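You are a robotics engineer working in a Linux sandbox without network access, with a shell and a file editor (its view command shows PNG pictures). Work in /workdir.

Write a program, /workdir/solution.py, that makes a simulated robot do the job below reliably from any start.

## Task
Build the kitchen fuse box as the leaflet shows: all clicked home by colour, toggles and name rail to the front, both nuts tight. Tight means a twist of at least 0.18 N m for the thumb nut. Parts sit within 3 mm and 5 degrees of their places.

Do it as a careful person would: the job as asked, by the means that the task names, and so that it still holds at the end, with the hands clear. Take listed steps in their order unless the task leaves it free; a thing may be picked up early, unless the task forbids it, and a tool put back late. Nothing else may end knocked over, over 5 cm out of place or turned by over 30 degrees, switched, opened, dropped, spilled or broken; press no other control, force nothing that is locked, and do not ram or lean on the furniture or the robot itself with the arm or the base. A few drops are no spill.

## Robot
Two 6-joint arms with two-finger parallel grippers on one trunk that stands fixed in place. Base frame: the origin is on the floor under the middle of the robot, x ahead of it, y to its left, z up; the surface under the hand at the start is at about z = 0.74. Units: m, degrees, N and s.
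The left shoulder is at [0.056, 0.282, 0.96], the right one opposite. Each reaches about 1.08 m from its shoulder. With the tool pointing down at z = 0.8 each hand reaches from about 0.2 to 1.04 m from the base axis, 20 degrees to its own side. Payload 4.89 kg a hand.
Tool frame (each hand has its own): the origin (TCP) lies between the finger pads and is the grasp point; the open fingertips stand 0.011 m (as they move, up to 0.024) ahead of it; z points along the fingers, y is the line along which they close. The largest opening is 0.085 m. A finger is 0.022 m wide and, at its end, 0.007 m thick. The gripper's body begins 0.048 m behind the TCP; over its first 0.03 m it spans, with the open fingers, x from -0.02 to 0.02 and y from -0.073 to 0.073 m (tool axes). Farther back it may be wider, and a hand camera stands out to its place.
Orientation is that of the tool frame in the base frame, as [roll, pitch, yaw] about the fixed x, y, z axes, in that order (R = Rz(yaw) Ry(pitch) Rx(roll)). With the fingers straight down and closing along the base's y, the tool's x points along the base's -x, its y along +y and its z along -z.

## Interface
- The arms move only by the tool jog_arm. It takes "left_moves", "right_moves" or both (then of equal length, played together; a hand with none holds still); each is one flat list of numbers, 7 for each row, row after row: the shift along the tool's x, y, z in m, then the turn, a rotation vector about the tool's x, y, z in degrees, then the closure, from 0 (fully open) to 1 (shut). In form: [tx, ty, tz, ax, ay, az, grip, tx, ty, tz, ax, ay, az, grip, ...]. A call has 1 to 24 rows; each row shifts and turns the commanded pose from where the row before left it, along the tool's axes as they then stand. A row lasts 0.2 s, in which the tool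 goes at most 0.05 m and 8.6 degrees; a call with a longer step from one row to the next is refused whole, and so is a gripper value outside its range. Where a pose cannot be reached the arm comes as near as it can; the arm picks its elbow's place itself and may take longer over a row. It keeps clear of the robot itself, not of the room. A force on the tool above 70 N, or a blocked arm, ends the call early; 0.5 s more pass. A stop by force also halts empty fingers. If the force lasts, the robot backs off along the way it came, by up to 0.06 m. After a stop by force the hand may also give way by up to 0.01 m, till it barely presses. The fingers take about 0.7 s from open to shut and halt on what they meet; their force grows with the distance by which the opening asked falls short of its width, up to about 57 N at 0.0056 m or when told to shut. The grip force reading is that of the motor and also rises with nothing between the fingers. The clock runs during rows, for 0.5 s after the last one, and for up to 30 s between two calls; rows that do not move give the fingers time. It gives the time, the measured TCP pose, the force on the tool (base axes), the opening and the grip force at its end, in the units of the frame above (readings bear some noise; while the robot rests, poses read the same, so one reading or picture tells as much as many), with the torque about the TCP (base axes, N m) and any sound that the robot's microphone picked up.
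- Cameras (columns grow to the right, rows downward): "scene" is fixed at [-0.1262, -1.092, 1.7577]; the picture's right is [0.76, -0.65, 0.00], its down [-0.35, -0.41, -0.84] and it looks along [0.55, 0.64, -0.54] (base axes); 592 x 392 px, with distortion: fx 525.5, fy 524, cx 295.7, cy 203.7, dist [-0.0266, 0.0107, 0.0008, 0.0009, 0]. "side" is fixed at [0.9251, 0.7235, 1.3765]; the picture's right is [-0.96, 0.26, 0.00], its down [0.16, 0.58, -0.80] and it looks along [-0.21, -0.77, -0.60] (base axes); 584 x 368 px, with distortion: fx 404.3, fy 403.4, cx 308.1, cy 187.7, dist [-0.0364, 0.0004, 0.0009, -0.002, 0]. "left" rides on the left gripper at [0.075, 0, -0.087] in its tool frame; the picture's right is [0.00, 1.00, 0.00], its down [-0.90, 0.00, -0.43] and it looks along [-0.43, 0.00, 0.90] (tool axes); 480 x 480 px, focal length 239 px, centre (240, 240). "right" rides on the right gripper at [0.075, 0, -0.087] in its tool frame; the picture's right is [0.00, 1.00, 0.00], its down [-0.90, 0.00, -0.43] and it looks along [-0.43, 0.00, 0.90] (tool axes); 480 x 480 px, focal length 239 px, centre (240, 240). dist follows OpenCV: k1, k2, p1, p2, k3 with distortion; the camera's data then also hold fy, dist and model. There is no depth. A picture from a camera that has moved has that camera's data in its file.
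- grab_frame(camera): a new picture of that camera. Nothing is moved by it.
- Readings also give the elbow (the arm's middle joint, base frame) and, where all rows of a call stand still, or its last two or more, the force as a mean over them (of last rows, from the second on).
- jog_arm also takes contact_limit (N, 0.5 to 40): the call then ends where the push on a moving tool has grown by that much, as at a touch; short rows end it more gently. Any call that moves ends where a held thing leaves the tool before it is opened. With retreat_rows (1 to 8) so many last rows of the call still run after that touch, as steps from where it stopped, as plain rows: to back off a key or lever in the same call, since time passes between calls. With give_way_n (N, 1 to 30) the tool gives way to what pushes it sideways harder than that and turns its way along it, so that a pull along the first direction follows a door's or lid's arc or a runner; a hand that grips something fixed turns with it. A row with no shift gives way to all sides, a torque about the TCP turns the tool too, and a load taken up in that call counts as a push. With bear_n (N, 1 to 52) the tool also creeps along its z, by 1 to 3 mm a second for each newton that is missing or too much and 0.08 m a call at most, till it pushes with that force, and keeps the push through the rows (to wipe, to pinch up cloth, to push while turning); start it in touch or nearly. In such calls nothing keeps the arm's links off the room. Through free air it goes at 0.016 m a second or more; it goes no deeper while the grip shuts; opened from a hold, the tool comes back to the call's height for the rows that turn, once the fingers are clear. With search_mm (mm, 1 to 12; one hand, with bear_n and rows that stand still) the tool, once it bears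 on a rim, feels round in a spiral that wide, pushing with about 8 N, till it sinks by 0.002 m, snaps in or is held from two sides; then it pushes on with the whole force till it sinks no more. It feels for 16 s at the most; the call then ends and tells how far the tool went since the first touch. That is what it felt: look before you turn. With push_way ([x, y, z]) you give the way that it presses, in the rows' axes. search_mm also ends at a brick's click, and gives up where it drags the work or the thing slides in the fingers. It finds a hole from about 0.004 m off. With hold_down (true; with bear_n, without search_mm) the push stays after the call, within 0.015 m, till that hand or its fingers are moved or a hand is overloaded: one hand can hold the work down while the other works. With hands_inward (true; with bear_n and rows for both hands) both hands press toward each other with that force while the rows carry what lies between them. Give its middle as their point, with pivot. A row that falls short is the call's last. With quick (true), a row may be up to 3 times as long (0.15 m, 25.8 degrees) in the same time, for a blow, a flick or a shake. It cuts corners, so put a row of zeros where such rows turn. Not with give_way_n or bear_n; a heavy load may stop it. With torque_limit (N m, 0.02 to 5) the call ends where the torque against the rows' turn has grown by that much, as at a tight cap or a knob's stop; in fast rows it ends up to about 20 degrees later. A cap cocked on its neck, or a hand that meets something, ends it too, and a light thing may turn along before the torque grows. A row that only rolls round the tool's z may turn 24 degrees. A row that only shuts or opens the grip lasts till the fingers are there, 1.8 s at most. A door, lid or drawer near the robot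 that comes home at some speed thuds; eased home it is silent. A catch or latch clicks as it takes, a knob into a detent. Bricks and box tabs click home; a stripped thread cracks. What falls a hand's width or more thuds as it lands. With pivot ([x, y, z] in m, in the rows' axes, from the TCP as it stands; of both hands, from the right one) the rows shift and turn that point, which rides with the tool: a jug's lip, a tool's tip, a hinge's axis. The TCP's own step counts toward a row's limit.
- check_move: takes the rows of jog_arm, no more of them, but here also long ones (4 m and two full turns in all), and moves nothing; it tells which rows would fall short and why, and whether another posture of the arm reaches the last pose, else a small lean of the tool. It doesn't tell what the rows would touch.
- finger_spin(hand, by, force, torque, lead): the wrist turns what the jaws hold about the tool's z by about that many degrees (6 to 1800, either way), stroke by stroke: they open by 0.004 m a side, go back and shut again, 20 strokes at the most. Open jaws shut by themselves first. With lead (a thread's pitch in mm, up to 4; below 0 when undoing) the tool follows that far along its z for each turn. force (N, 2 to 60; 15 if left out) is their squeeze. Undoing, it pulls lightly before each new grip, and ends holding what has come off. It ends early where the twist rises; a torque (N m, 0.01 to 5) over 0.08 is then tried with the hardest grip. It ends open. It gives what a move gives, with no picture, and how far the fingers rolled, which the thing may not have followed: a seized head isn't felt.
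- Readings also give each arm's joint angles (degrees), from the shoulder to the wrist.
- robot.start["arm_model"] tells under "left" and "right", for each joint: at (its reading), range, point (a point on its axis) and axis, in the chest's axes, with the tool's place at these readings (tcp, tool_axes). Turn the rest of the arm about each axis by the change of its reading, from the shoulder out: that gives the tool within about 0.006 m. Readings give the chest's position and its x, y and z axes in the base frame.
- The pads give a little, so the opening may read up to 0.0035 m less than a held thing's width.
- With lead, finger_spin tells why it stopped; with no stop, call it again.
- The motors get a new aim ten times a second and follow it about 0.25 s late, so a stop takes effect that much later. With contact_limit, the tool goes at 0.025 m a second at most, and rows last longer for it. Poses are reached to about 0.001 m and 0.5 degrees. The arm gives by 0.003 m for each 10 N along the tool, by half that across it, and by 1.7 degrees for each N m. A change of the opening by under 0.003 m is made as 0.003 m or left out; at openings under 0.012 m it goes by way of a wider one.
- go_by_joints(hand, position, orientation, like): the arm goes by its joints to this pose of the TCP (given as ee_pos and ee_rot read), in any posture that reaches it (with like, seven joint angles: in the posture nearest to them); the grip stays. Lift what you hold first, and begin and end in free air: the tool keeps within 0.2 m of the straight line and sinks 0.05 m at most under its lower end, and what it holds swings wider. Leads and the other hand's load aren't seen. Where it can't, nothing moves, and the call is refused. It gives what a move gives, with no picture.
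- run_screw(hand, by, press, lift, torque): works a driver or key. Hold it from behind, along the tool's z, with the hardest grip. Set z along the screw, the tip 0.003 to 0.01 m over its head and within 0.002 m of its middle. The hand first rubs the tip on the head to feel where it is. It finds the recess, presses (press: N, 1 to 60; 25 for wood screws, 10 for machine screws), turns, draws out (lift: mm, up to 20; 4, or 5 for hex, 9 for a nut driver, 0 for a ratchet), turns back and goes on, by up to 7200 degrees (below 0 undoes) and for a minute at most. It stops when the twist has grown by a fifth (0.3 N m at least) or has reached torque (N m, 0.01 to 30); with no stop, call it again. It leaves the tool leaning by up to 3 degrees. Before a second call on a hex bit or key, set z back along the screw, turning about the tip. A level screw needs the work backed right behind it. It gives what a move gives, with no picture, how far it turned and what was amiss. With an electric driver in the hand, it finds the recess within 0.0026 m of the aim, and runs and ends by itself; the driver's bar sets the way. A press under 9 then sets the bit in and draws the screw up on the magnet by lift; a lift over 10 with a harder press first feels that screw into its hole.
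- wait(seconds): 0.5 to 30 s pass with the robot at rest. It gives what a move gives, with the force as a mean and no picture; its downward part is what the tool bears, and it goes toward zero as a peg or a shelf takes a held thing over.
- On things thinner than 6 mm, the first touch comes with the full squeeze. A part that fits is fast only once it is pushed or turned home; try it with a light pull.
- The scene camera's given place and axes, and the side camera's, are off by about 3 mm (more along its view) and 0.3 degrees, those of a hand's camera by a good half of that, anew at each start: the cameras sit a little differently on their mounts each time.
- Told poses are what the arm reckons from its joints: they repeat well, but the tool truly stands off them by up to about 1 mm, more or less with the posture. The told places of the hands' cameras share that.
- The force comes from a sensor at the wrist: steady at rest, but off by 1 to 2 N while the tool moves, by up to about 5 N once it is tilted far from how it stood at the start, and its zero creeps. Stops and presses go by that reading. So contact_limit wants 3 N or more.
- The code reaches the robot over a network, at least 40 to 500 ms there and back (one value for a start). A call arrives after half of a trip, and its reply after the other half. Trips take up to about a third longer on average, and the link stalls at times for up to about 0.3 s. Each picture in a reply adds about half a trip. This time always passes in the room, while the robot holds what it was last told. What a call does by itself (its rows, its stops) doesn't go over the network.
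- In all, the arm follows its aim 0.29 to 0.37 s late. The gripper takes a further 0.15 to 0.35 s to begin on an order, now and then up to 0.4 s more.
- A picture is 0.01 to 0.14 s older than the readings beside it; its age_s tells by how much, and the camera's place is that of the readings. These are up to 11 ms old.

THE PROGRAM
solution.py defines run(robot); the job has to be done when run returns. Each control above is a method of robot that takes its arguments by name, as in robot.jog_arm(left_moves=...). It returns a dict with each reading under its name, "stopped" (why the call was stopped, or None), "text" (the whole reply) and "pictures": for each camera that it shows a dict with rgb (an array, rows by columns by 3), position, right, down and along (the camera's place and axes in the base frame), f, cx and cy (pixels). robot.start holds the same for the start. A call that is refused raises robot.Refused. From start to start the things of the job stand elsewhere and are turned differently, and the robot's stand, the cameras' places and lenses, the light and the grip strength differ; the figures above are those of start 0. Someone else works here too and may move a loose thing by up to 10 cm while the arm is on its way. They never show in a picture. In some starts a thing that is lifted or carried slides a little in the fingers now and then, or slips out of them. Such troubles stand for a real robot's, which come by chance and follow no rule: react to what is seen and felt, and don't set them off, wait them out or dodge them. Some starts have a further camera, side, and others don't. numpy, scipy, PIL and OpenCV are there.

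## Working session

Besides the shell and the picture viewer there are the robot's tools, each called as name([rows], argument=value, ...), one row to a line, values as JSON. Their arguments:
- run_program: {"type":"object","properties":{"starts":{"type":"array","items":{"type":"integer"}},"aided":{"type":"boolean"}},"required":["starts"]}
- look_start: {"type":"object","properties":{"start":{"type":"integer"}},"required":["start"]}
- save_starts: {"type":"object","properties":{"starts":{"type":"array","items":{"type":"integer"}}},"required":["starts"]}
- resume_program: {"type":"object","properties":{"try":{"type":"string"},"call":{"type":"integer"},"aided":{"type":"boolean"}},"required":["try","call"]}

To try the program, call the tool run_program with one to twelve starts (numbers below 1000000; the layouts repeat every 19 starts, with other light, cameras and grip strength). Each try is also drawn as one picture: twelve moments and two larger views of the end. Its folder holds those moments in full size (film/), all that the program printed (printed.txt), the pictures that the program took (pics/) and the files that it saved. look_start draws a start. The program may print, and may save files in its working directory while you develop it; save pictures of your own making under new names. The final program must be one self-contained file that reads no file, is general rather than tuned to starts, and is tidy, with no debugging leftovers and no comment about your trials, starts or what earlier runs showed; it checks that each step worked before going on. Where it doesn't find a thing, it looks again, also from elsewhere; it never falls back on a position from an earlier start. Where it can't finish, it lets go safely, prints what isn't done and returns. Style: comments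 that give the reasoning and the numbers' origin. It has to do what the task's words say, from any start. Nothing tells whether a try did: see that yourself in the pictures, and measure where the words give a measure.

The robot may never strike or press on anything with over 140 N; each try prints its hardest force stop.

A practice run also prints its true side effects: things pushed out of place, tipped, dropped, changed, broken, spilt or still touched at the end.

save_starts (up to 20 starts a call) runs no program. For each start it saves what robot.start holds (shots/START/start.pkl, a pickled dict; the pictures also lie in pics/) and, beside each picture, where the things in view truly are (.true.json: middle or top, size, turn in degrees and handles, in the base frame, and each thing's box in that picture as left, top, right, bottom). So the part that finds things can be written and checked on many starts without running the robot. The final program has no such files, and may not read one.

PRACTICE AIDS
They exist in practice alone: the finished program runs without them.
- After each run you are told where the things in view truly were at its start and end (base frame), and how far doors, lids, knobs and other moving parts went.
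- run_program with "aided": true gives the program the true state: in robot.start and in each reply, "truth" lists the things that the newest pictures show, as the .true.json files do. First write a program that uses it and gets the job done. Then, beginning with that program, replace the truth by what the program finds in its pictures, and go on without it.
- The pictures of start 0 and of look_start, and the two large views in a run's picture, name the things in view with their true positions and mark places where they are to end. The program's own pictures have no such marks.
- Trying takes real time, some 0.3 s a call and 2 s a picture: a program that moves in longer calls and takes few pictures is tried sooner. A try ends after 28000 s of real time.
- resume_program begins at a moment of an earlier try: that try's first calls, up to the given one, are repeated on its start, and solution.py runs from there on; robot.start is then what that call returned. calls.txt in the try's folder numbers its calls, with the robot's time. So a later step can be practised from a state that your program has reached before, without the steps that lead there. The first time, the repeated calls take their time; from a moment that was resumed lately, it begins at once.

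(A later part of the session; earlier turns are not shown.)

```bash
cd /workdir; ls -la . src dev; wc -l src/*
```

```text
.:
total 140
drwxr-xr-x  9 agent agent  4096 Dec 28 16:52 .
drwxr-xr-x 22 root  root   4096 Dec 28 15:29 ..
drwxr-xr-x  2 agent agent  4096 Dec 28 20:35 dev
drwxr-xr-x  2 agent agent  4096 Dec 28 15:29 pics
drwxr-xr-x 29 agent agent  4096 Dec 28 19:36 runs
drwxr-xr-x 21 agent agent  4096 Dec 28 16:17 shots
-rw-r--r--  1 agent agent 96718 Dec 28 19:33 solution.py
drwxr-xr-x  2 agent agent  4096 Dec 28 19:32 src
drwxr-xr-x  3 agent agent  4096 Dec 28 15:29 start0
drwxr-xr-x  2 agent agent  4096 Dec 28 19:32 tmp

dev:
total 196
drwxr-xr-x 2 agent agent 4096 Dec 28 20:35 .
drwxr-xr-x 9 agent agent 4096 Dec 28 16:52 ..
-rwxr-xr-x 1 agent agent  116 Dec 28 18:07 b.sh
-rw-r--r-- 1 agent agent  322 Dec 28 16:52 box.json
-rw-r--r-- 1 agent agent 4807 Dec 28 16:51 cams.pkl
-rw-r--r-- 1 agent agent 1390 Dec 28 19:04 data.py
-rw-r--r-- 1 agent agent 3205 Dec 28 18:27 dimfit.py
-rw-r--r-- 1 agent agent 2515 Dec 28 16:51 dims.json
-rw-r--r-- 1 agent agent  498 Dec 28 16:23 e1.py
-rw-r--r-- 1 agent agent 1002 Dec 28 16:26 e2.py
-rw-r--r-- 1 agent agent 2100 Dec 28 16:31 e3.py
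-rw-r--r-- 1 agent agent 3387 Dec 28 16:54 e4.py
-rw-r--r-- 1 agent agent 3934 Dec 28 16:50 fit1.py
-rw-r--r-- 1 agent agent 6860 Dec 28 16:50 fitdim.py
-rw-r--r-- 1 agent agent  759 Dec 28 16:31 kin0.py
-rwxr-xr-x 1 agent agent  424 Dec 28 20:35 lg.sh
-rw-r--r-- 1 agent agent    0 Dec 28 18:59 log0.py
-rw-r--r-- 1 agent agent 1151 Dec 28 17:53 m.py
-rw-r--r-- 1 agent agent 1803 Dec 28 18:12 mock.py
-rw-r--r-- 1 agent agent  842 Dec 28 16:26 mont.py
-rw-r--r-- 1 agent agent  224 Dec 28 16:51 mount.npy
-rw-r--r-- 1 agent agent 2456 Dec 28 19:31 ov.py
-rw-r--r-- 1 agent agent 2613 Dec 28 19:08 p1.py
-rw-r--r-- 1 agent agent  503 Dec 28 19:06 p2.py
-rw-r--r-- 1 agent agent 1023 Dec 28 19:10 p3.py
-rw-r--r-- 1 agent agent  785 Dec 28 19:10 p4.py
-rw-r--r-- 1 agent agent  570 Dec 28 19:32 p5.py
-rw-r--r-- 1 agent agent  267 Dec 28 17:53 pp.sh
-rw-r--r-- 1 agent agent  686 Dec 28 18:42 r1.py
-rw-r--r-- 1 agent agent 1863 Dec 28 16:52 rect.py
-rw-r--r-- 1 agent agent 1757 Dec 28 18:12 s1.py
-rw-r--r-- 1 agent agent 1846 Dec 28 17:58 t1.py
-rw-r--r-- 1 agent agent  686 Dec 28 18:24 v1.py
-rw-r--r-- 1 agent agent 1368 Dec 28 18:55 v10.py
-rw-r--r-- 1 agent agent 3271 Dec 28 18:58 v11.py
-rw-r--r-- 1 agent agent 1364 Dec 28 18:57 v12.py
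-rw-r--r-- 1 agent agent 1222 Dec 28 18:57 v13.py
-rw-r--r-- 1 agent agent 2979 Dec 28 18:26 v2.py
-rw-r--r-- 1 agent agent 1462 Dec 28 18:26 v3.py
-rw-r--r-- 1 agent agent  625 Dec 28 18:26 v4.py
-rw-r--r-- 1 agent agent 1110 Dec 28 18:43 v5.py
-rw-r--r-- 1 agent agent 1474 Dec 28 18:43 v6.py
-rw-r--r-- 1 agent agent  812 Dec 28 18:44 v7.py
-rw-r--r-- 1 agent agent  335 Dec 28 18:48 v8.py
-rw-r--r-- 1 agent agent 1869 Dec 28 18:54 v9.py
-rw-r--r-- 1 agent agent  830 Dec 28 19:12 w1.py
-rw-r--r-- 1 agent agent 2418 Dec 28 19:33 wrap.py
-rw-r--r-- 1 agent agent 3936 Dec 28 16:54 xlib.py

src:
total 112
drwxr-xr-x 2 agent agent  4096 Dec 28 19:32 .
drwxr-xr-x 9 agent agent  4096 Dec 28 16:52 ..
-rw-r--r-- 1 agent agent  5665 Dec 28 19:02 a_geom.py
-rw-r--r-- 1 agent agent 10338 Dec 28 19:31 b_parts.py
-rw-r--r-- 1 agent agent  7733 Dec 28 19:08 c_arm.py
-rw-r--r-- 1 agent agent  9162 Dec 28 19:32 d_motion.py
-rw-r--r-- 1 agent agent 24198 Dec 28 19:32 e_vision.py
-rw-r--r-- 1 agent agent 10136 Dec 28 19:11 f_plan.py
-rw-r--r-- 1 agent agent  8022 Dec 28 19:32 g_world.py
-rw-r--r-- 1 agent agent 19046 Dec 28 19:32 h_job.py
  133 src/a_geom.py
  151 src/b_parts.py
  135 src/c_arm.py
  192 src/d_motion.py
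  396 src/e_vision.py
  182 src/f_plan.py
  140 src/g_world.py
  378 src/h_job.py
 1707 total
```

```bash
cd /workdir; cat src/h_job.py
```

```text
# ---------------------------------------------------------------------------------------------------- the job

PARK = np.array((430, -620, 1090))  # for the right hand: beside the table, out of the other arm's way
SET_DOWN = [(x, -225, TABLE) for x in (0, -150, 150)]  # the bare table in front of the board, in the box's frame
# Where to look for parts, in the box's frame: the first three views cover the board, the rest also the table.
LOOKOUTS = [(250, 15), (0, 50), (-250, 25), (200, 130), (-130, 150), (250, -130), (-270, -90), (0, -130), (200, -270), (-200, -270)]


class Job:
    def __init__(self, robot):
        self.robot, self.world = robot, World()
        self.arms = [Arm(robot, side) for side in ("left", "right")]
        self.arm = self.arms[0]  # the one at work; the other is parked
        self.done = 0  # how many of the steps

    # ------------------------------------------------------------ getting about and looking

    def travel(self, goal, opening=None):
        load = self.arm.load
        self.arm.travel(goal, self.world.obstacles(load, load is None and bool(self.world.missing())), MAT, opening)

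    def park(self):
        self.travel(pose(PARK * mirror(self.arm.side), DOWN), OPEN)

    def use(self, arm):
        if arm is not self.arm:
            self.park()
            self.arm = arm

    def picture(self, shot=None):
        """A picture of the working hand's camera. Its first clear one with open fingers tells where that sits."""
        arm = self.arm
        shot = shot or self.robot.grab_frame(camera=arm.side)["pictures"][arm.side]
        if arm.mount is CAMERA and arm.opening > OPEN - 1:
            arm.mount = find_mount(shot)
        picture = Picture(shot, arm.mount, arm.opening)
        arm.locate(picture.tool)
        note(self, picture)  #D
        return picture

    def look_at(self, target, distance, way=-Z):
        """A picture of a point from about that far and along about that way; None if no hand can get there."""
        obstacles = self.world.obstacles(unknown=True)
        views = [(*view_of(arm, obstacles, np.array(target, float), distance, way), arm) for arm in self.arms]
        _, tool, arm = min(views, key=lambda view: view[0] + (0 if view[2] is self.arm else 90))
        if tool is None:
            return None
        self.use(arm)
        self.travel(tool, OPEN)
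        return self.picture()

    def find_box(self):
        world = self.world
        targets = [(740, 0), (880, 0), (560, 0), (700, 220), (700, -220)]
        for x, y in targets if world.site is None else [world.box.frame[:2, 3]] + targets:
            picture = self.look_at((x, y, MAT), 480 if world.site is None else 380)
            if picture is not None:
                world.find_box(picture)
            if world.box.score:
                if world.site is None:
                    world.site = world.box.frame
                return
        raise GiveUp("the box cannot be found")

    def find_parts(self):
        """Looks from one place after another till every part that is still needed is known."""
        world = self.world
        views = [(apply(world.site, (x, y, 0)), 320, -Z, False) for x, y in LOOKOUTS[:3]] if world.last_seen is None else []
        slants = [unit((x, y, -2.2)) for x, y in ((1, 0), (0, 1), (0, -1))]
        if world.last_seen is not None:
            views += [((*world.last_seen[:2], MAT + 20), 290, way, True) for way in [-Z] + slants[1:]]
        views += [(apply(world.site, (x, y, 0)), 270, way, True) for way in (-Z, slants[0]) for x, y in LOOKOUTS[3:] + LOOKOUTS[:3]]
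        for target, distance, way, thorough in views:
            if not world.missing(SEEN if thorough else SURE):
                if thorough:
                    break
                continue
            picture = self.look_at(target, distance, way)
            if picture is not None:
                world.search(picture)
                if thorough and world.missing():
                    world.search(picture, True)
        if world.missing():
            raise GiveUp("the %s cannot be found" % next(iter(world.missing())).name)

    # ------------------------------------------------------------ moving a part

    def plan(self, kind, place, unrest):
        """The next move for a step: straight to the place if a grasp allows it, else to a better start."""
        world = self.world

        def cheapest(parts, targets, seats=False, skew=(0, 0)):
            moves = [best_move(self.arms, self.arm, part, targets(part), world.obstacles(part), seats, unrest, skew) for part in parts]
            return min((move for move in moves if move), key=lambda move: move.cost, default=None)

        def home(part):
            return [(world.box.frame @ place @ twin, 0) for twin in kind.twins if twin[2, 2] > 0]

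        def set_down(part, count=None):
            """Poses on the bare table; the farther a rest is from upright, the more moves it will take yet."""
            others = [p.frame[:2, 3] for p in world.parts if p is not part]
            spots = [s for s in apply(world.site, SET_DOWN) if all(np.linalg.norm(s[:2] - other) > 120 for other in others)]
            rests = part.kind.rests[part.kind is BUSBAR:][:count]  # the busbar stands upright only in its rest
            return [(pose(spot, turn(yaw * Z)) @ rest, 0.04 * np.linalg.norm(spot - part.frame[:3, 3]) + 60 * (1 - rest[2, 2]))
                    for spot in spots for yaw in ((90, 270) if part.kind is COVER else range(0, 360, 30)) for rest in rests]

        def choices():
            wanted = [part for part in world.parts if part.kind is kind]
            yield cheapest(wanted, home, seats=True)
            yield cheapest(wanted, lambda part: set_down(part, 1))
            yield cheapest(wanted, set_down)
            for skew in SKEWS:
                yield cheapest(wanted, set_down, skew=skew)
            # Last of all, a neighbour that hems the part in is taken away.
            gaps = {other: separation(wanted[0], other) for other in world.parts if other not in wanted and other.kind is not NUT}
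            for other in sorted(gaps, key=gaps.get):
                if gaps[other] < 100:
                    yield cheapest([other], set_down)

        move = next((move for move in choices() if move), None)
        if move is None:
            raise GiveUp("no hand can get at the %s" % kind.name)
        log(' plan', kind.name, move.arm.side, 'seat' if move.seats else 'put', move.facts, 'lean %.0f %.0f' % (lean_of(move.part.frame @ move.grasp), lean_of(move.target @ move.grasp)), 'w', move.width, move.opening, move.release, 'tip', apply(move.grasp, reach_of_tips(move.width) * Z))  #D
        return move

    def feel_way(self, goal, what):
        """Goes straight to a pose, slowly and ready to stop at a touch. One stop may be the sensor's noise."""
        for _ in range(2):
            if not self.arm.line(goal, contact_limit=6) or apart(self.arm.tool, goal)[0] < 3:
                return
            log('   touch', apart(self.arm.tool, goal)[0], self.arm.force)  #D
        raise Trouble("something is in the way " + what)

    def pick(self, move):
        self.use(move.arm)
        arm, part, planned = self.arm, move.part, move.part.frame
        self.travel(backed(planned @ move.approach, STANDOFF), move.opening)
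        self.world.review(self.picture(), part)
        distance, angle = apart(planned, part.frame)
        if part not in self.world.parts or distance > 6 or angle > 7:
            raise Trouble("the %s is not as it was seen" % part.kind.name)
        goal = part.frame @ move.approach
        if distance > 1.5 or angle > 2:
            arm.line(backed(goal, STANDOFF - 15))
        self.feel_way(goal, "of the fingers")
        log('   at', arm.tool[:3, :3].T @ (arm.tool - goal)[:3, 3])  #D
        arm.set_opening(0)
        log('   shut', arm.opening, arm.force)  #D
        if not move.width - 3.8 < arm.opening < move.width + 2.5:
            raise Trouble("the fingers have missed the %s" % part.kind.name)
        # Shutting has centred the part between the pads and set it square to them.
        hold = inverse(arm.tool) @ part.frame
        pads, across = apply(inverse(move.grasp), (0, 0, 0)), hold[:3, :3] @ move.grasp[:3, 1]
        hold = turned(hold, np.degrees(np.cross(across, Y)), 15 * Z)
        arm.load, arm.width = part, move.width
        arm.hold = shifted(hold, -apply(hold, move.grasp[:3, 3])[1] * Y)
        self.origin = part.frame
        self.picture()  #D
        if arm.line(shifted(arm.tool, 35 * Z), step=12):
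            raise Trouble("the %s cannot be lifted" % part.kind.name)

    def check_hold(self, picture):
        """Corrects the load's pose in the fingers. Returns whether it has slid."""
        arm, part = self.arm, self.arm.load
        score, _, frame = fit_held(picture, part.kind, part.frame, self.world.scene(part))
        distance, angle = apart(part.frame, frame)
        arm.hold, part.frame = inverse(arm.tool) @ frame, frame
        if score < 0.2:
            raise Trouble("the %s does not sit in the fingers as it did" % part.kind.name)
        return distance > 2.5 or angle > 4

    def let_go(self, opening):
        self.arm.load = None
        self.arm.set_opening(opening)
        self.arm.line(backed(self.arm.tool, RETREAT), step=16)

    def put(self, target, opening):
        """Sets the load down on the table or the board."""
        arm, part = self.arm, self.arm.load
        self.travel(shifted(target, 30 * Z) @ inverse(arm.hold))
        with contextlib.suppress(Trouble):
            if self.check_hold(self.picture()):
                self.travel(shifted(target, 30 * Z) @ inverse(arm.hold))
        for _ in range(2):
            arm.line(shifted(target, -6 * Z) @ inverse(arm.hold), contact_limit=4)
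            if part.frame[2, 3] < target[2, 3] + 3:
                break
        log('   put', (part.frame - target)[:3, 3], arm.force)  #D
        self.let_go(opening)
        part.frame = pose((*part.frame[:2, 3], target[2, 3]), target[:3, :3])

    def press(self, forces, unloaded):
        """Pushes straight down, harder step by step till a click is heard, and takes the push off again.

        The arm gives by 0.53 mm a newton along the tool; across it, 0.2 mm a newton keep side forces small.
        """
        arm, start, ordered = self.arm, self.arm.tool, np.zeros(3)
        for force in forces:
            if arm.clicked():
                break
            lack, along = force * Z - (arm.force - unloaded), arm.tool[:3, 2]
            step = -0.2 * lack - 0.33 * along * (along @ lack)
            if arm.shift(step):
                raise Trouble("the push was stopped")
            ordered += step
            log('   press', force, arm.force - unloaded, (arm.tool - start)[:3, 3], arm.heard)  #D
        arm.shift((arm.tool - start)[:3, 3] - ordered, step=9)
        log('   eased', arm.force - unloaded, (arm.tool - start)[:3, 3])  #D

    def seat(self, move, place):
        """Brings the load into its place, with a look at both of them before each stretch of the way."""
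        arm, world, part, kind = self.arm, self.world, move.part, move.part.kind
        spot = inverse(self.planned_box) @ move.target

        def tool_at(offset):
            return world.box.frame @ shifted(spot, offset) @ inverse(arm.hold)

        def gap():
            return (inverse(world.box.frame) @ part.frame)[2, 3] - spot[2, 3]

        def aim(offset):
            picture = self.picture()
            world.follow_box(picture)
            if self.check_hold(picture):
                joints = joints_for(arm.side, tool_at(0))
                if not in_range(joints, 0.5) or room_at(world.obstacles(part), *posture(arm.side, joints), hand_points(round(arm.opening))) < 0.5:
                    raise Trouble("the %s has slid too far in the fingers" % kind.name)
                self.feel_way(tool_at(offset), "of the " + kind.name)

        self.travel(tool_at(kind.entry[0]))
        aim(kind.entry[0])
        for offset in kind.entry[1:]:
            self.feel_way(tool_at(offset), "of the " + kind.name)
        hover = kind.entry[-1]
        for nudge in ((0, 0, 0), (0, 0, 0), (1, 1, 0), (-1, -1, 0)):
            aim(hover)
            for _ in range(2):
                if np.linalg.norm((tool_at(hover + nudge) - arm.tool)[:2, 3]) > 0.4:
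                    arm.line(tool_at(hover + nudge))
                    log('   off', (inverse(world.box.frame) @ part.frame - spot)[:3, 3])  #D
            arm.rest()
            unloaded, arm.heard = arm.force, ""
            arm.line(tool_at(np.add(nudge, -4 * Z)), contact_limit=4)
            log('   contact', (inverse(world.box.frame) @ part.frame - spot)[:3, 3], arm.force - unloaded)  #D
            if gap() > kind.caught:
                why = arm.rest(bear_n=9, search_mm=3, push_way=(-arm.tool[2, :3]).tolist())
                log('   searched', (inverse(world.box.frame) @ part.frame - spot)[:3, 3], why)  #D
            if gap() < kind.caught and self.make_fast(kind, gap, unloaded):
                break
            if arm.line(tool_at(hover), contact_limit=12):
                raise Trouble("the %s is jammed" % kind.name)
        else:
            raise Trouble("the %s does not go into its place" % kind.name)
        if kind is NUT:
            self.screw_down(gap)
        self.let_go(move.release)
        self.picture()  #D
        if kind is COVER:
            place = self.check_cover(part, place)
        world.build_in(part, place)

    def make_fast(self, kind, gap, unloaded):
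        """Pushes a part home that is caught in its place. Returns whether that has worked."""
        arm = self.arm
        if kind is NUT:
            return True
        if kind is COVER:  # it has no catch and only has to sit on the plate
            self.press((6, 12), unloaded)
            return gap() < 2.5
        self.press((14, 26, 37, 47, 56, 58), unloaded)  # the task gives 5 to 45 N for such fits
        # Unheard, it counts as home only if it withstands a light pull.
        return arm.clicked() or (gap() < 1.5 and bool(arm.shift(6 * Z, contact_limit=3.5)) and gap() < 2)

    def check_cover(self, part, place):
        """The cover's true pose on the box, as its holes leave it some play."""
        world, picture = self.world, self.picture()
        world.follow_box(picture)
        score, _, part.frame = fit_lying(picture, COVER, world.box.frame @ place, world.scene(part))
        found = inverse(world.box.frame) @ part.frame
        log('   cover %.2f' % score, (found - place)[:3, 3], turn_of(found))  #D
        distance, angle = apart(found, place)
        if distance > 4 or angle > 3:
            raise Trouble("the cover does not sit right")
        return shifted(place, (found - place)[:3, 3] * (1, 1, 0))

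    def screw_down(self, gap):
        arm, nut = self.arm, self.arm.load
        sense = np.sign(joints_for(arm.side, arm.tool @ pose(rotation=turn(Z)))[5] - joints_for(arm.side, arm.tool)[5])
        axis, height, arm.load = apply(nut.frame, NUT.centre), gap(), None
        loose = 1 - 36 / OPEN
        arm.set_opening(36)
        upright = turned(arm.tool, np.degrees(np.cross(arm.tool[:3, 2], -Z)), axis)
        arm.line(pose((*axis[:2], nut.frame[2, 3] + 7 + reach_of_tips(27)), upright[:3, :3]))
        log('   nut', height, arm.tool[:3, 3] - axis)  #D
        turned_by = 0
        for stroke in range(14):
            back = -168 - sense * joints_for(arm.side, arm.tool)[5]
            count = int(-back / 23.9) + 1
            arm.send([[0, 0, 0, 0, 0, 0, loose]] + [[0, 0, 0, 0, 0, back / count, loose]] * count + [[0, 0, 0, 0, 0, 0, 1]])
            arm.closure = 1
            log('   regrip', arm.opening, arm.force, arm.torque, arm.tool[:3, 3] - axis)  #D
            before = joints_for(arm.side, arm.tool)[5]
            rate = 23.9 if turned_by < 6 * 360 else 7
            stopped = arm.send([[0, 0, rate / 360, 0, 0, rate, 1]] * int(335 / rate), torque_limit=0.1)
            turned_by += sense * (joints_for(arm.side, arm.tool)[5] - before)
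            log('   stroke', turned_by, stopped, arm.force, arm.torque, arm.tool[:3, 3] - axis, arm.heard)  #D
            self.picture()  #D
            if stopped:
                for i in range(25):
                    arm.send([[0, 0, 0, 0, 0, 2, 1]])
                    log('   tighten', joints_for(arm.side, arm.tool)[5], arm.torque, arm.heard)  #D
                    if arm.torque[2] > 0.3 or abs(joints_for(arm.side, arm.tool)[5]) > 172:
                        break
                if arm.torque[2] > 0.3:
                    return
        raise Trouble("the nut does not get tight")

    # ------------------------------------------------------------ the steps

    def recover(self, trouble):
        """Leaves the hand empty and clear of things after a try that has failed."""
        arm, part = self.arm, self.arm.load
        if isinstance(trouble, Slipped):
            arm.load = None
            self.world.lose(part)
            arm.line(shifted(arm.tool, 40 * Z), step=20)
        elif part is not None:
            try:
                self.put(self.origin, arm.width + 8)
            except Trouble as further:
                if isinstance(further, Slipped):
                    return self.recover(further)
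                raise GiveUp("the %s cannot be put down: %s" % (part.kind.name, further)) from None
        else:
            self.let_go(min(OPEN, arm.opening + 8)) if arm.closure == 1 else arm.line(backed(arm.tool, 30), step=15)

    def build(self):
        for arm in self.arms:
            self.arm = arm
            self.picture(self.robot.start["pictures"][arm.side])
            if arm is self.arms[0]:
                self.park()
        for kind, place in STEPS:
            failures = 0
            log('STEP', kind.name)  #D
            for _ in range(14):
                try:
                    if not self.world.box.score:
                        self.find_box()
                    if self.world.missing():
                        self.find_parts()
                    self.planned_box = self.world.box.frame
                    move = self.plan(kind, pose(place), 6 * failures)
                    self.pick(move)
                    if move.seats:
                        self.seat(move, pose(place))
                        break
                    self.put(move.target, move.release)
                except Trouble as trouble:
                    print("Trying again:", trouble)
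                    log('TROUBLE', trouble)  #D
                    failures += 1
                    self.recover(trouble)
            else:
                raise GiveUp("the %s could not be fitted" % kind.name)
            self.done += 1
        self.park()


def run(robot):
    job = Job(robot)
    try:
        job.build()
        print("The fuse box is built.")
    except GiveUp as reason:
        print("Not done: %s. Still to fit: %s." % (reason, ", ".join(kind.name for kind, _ in STEPS[job.done:])))
```

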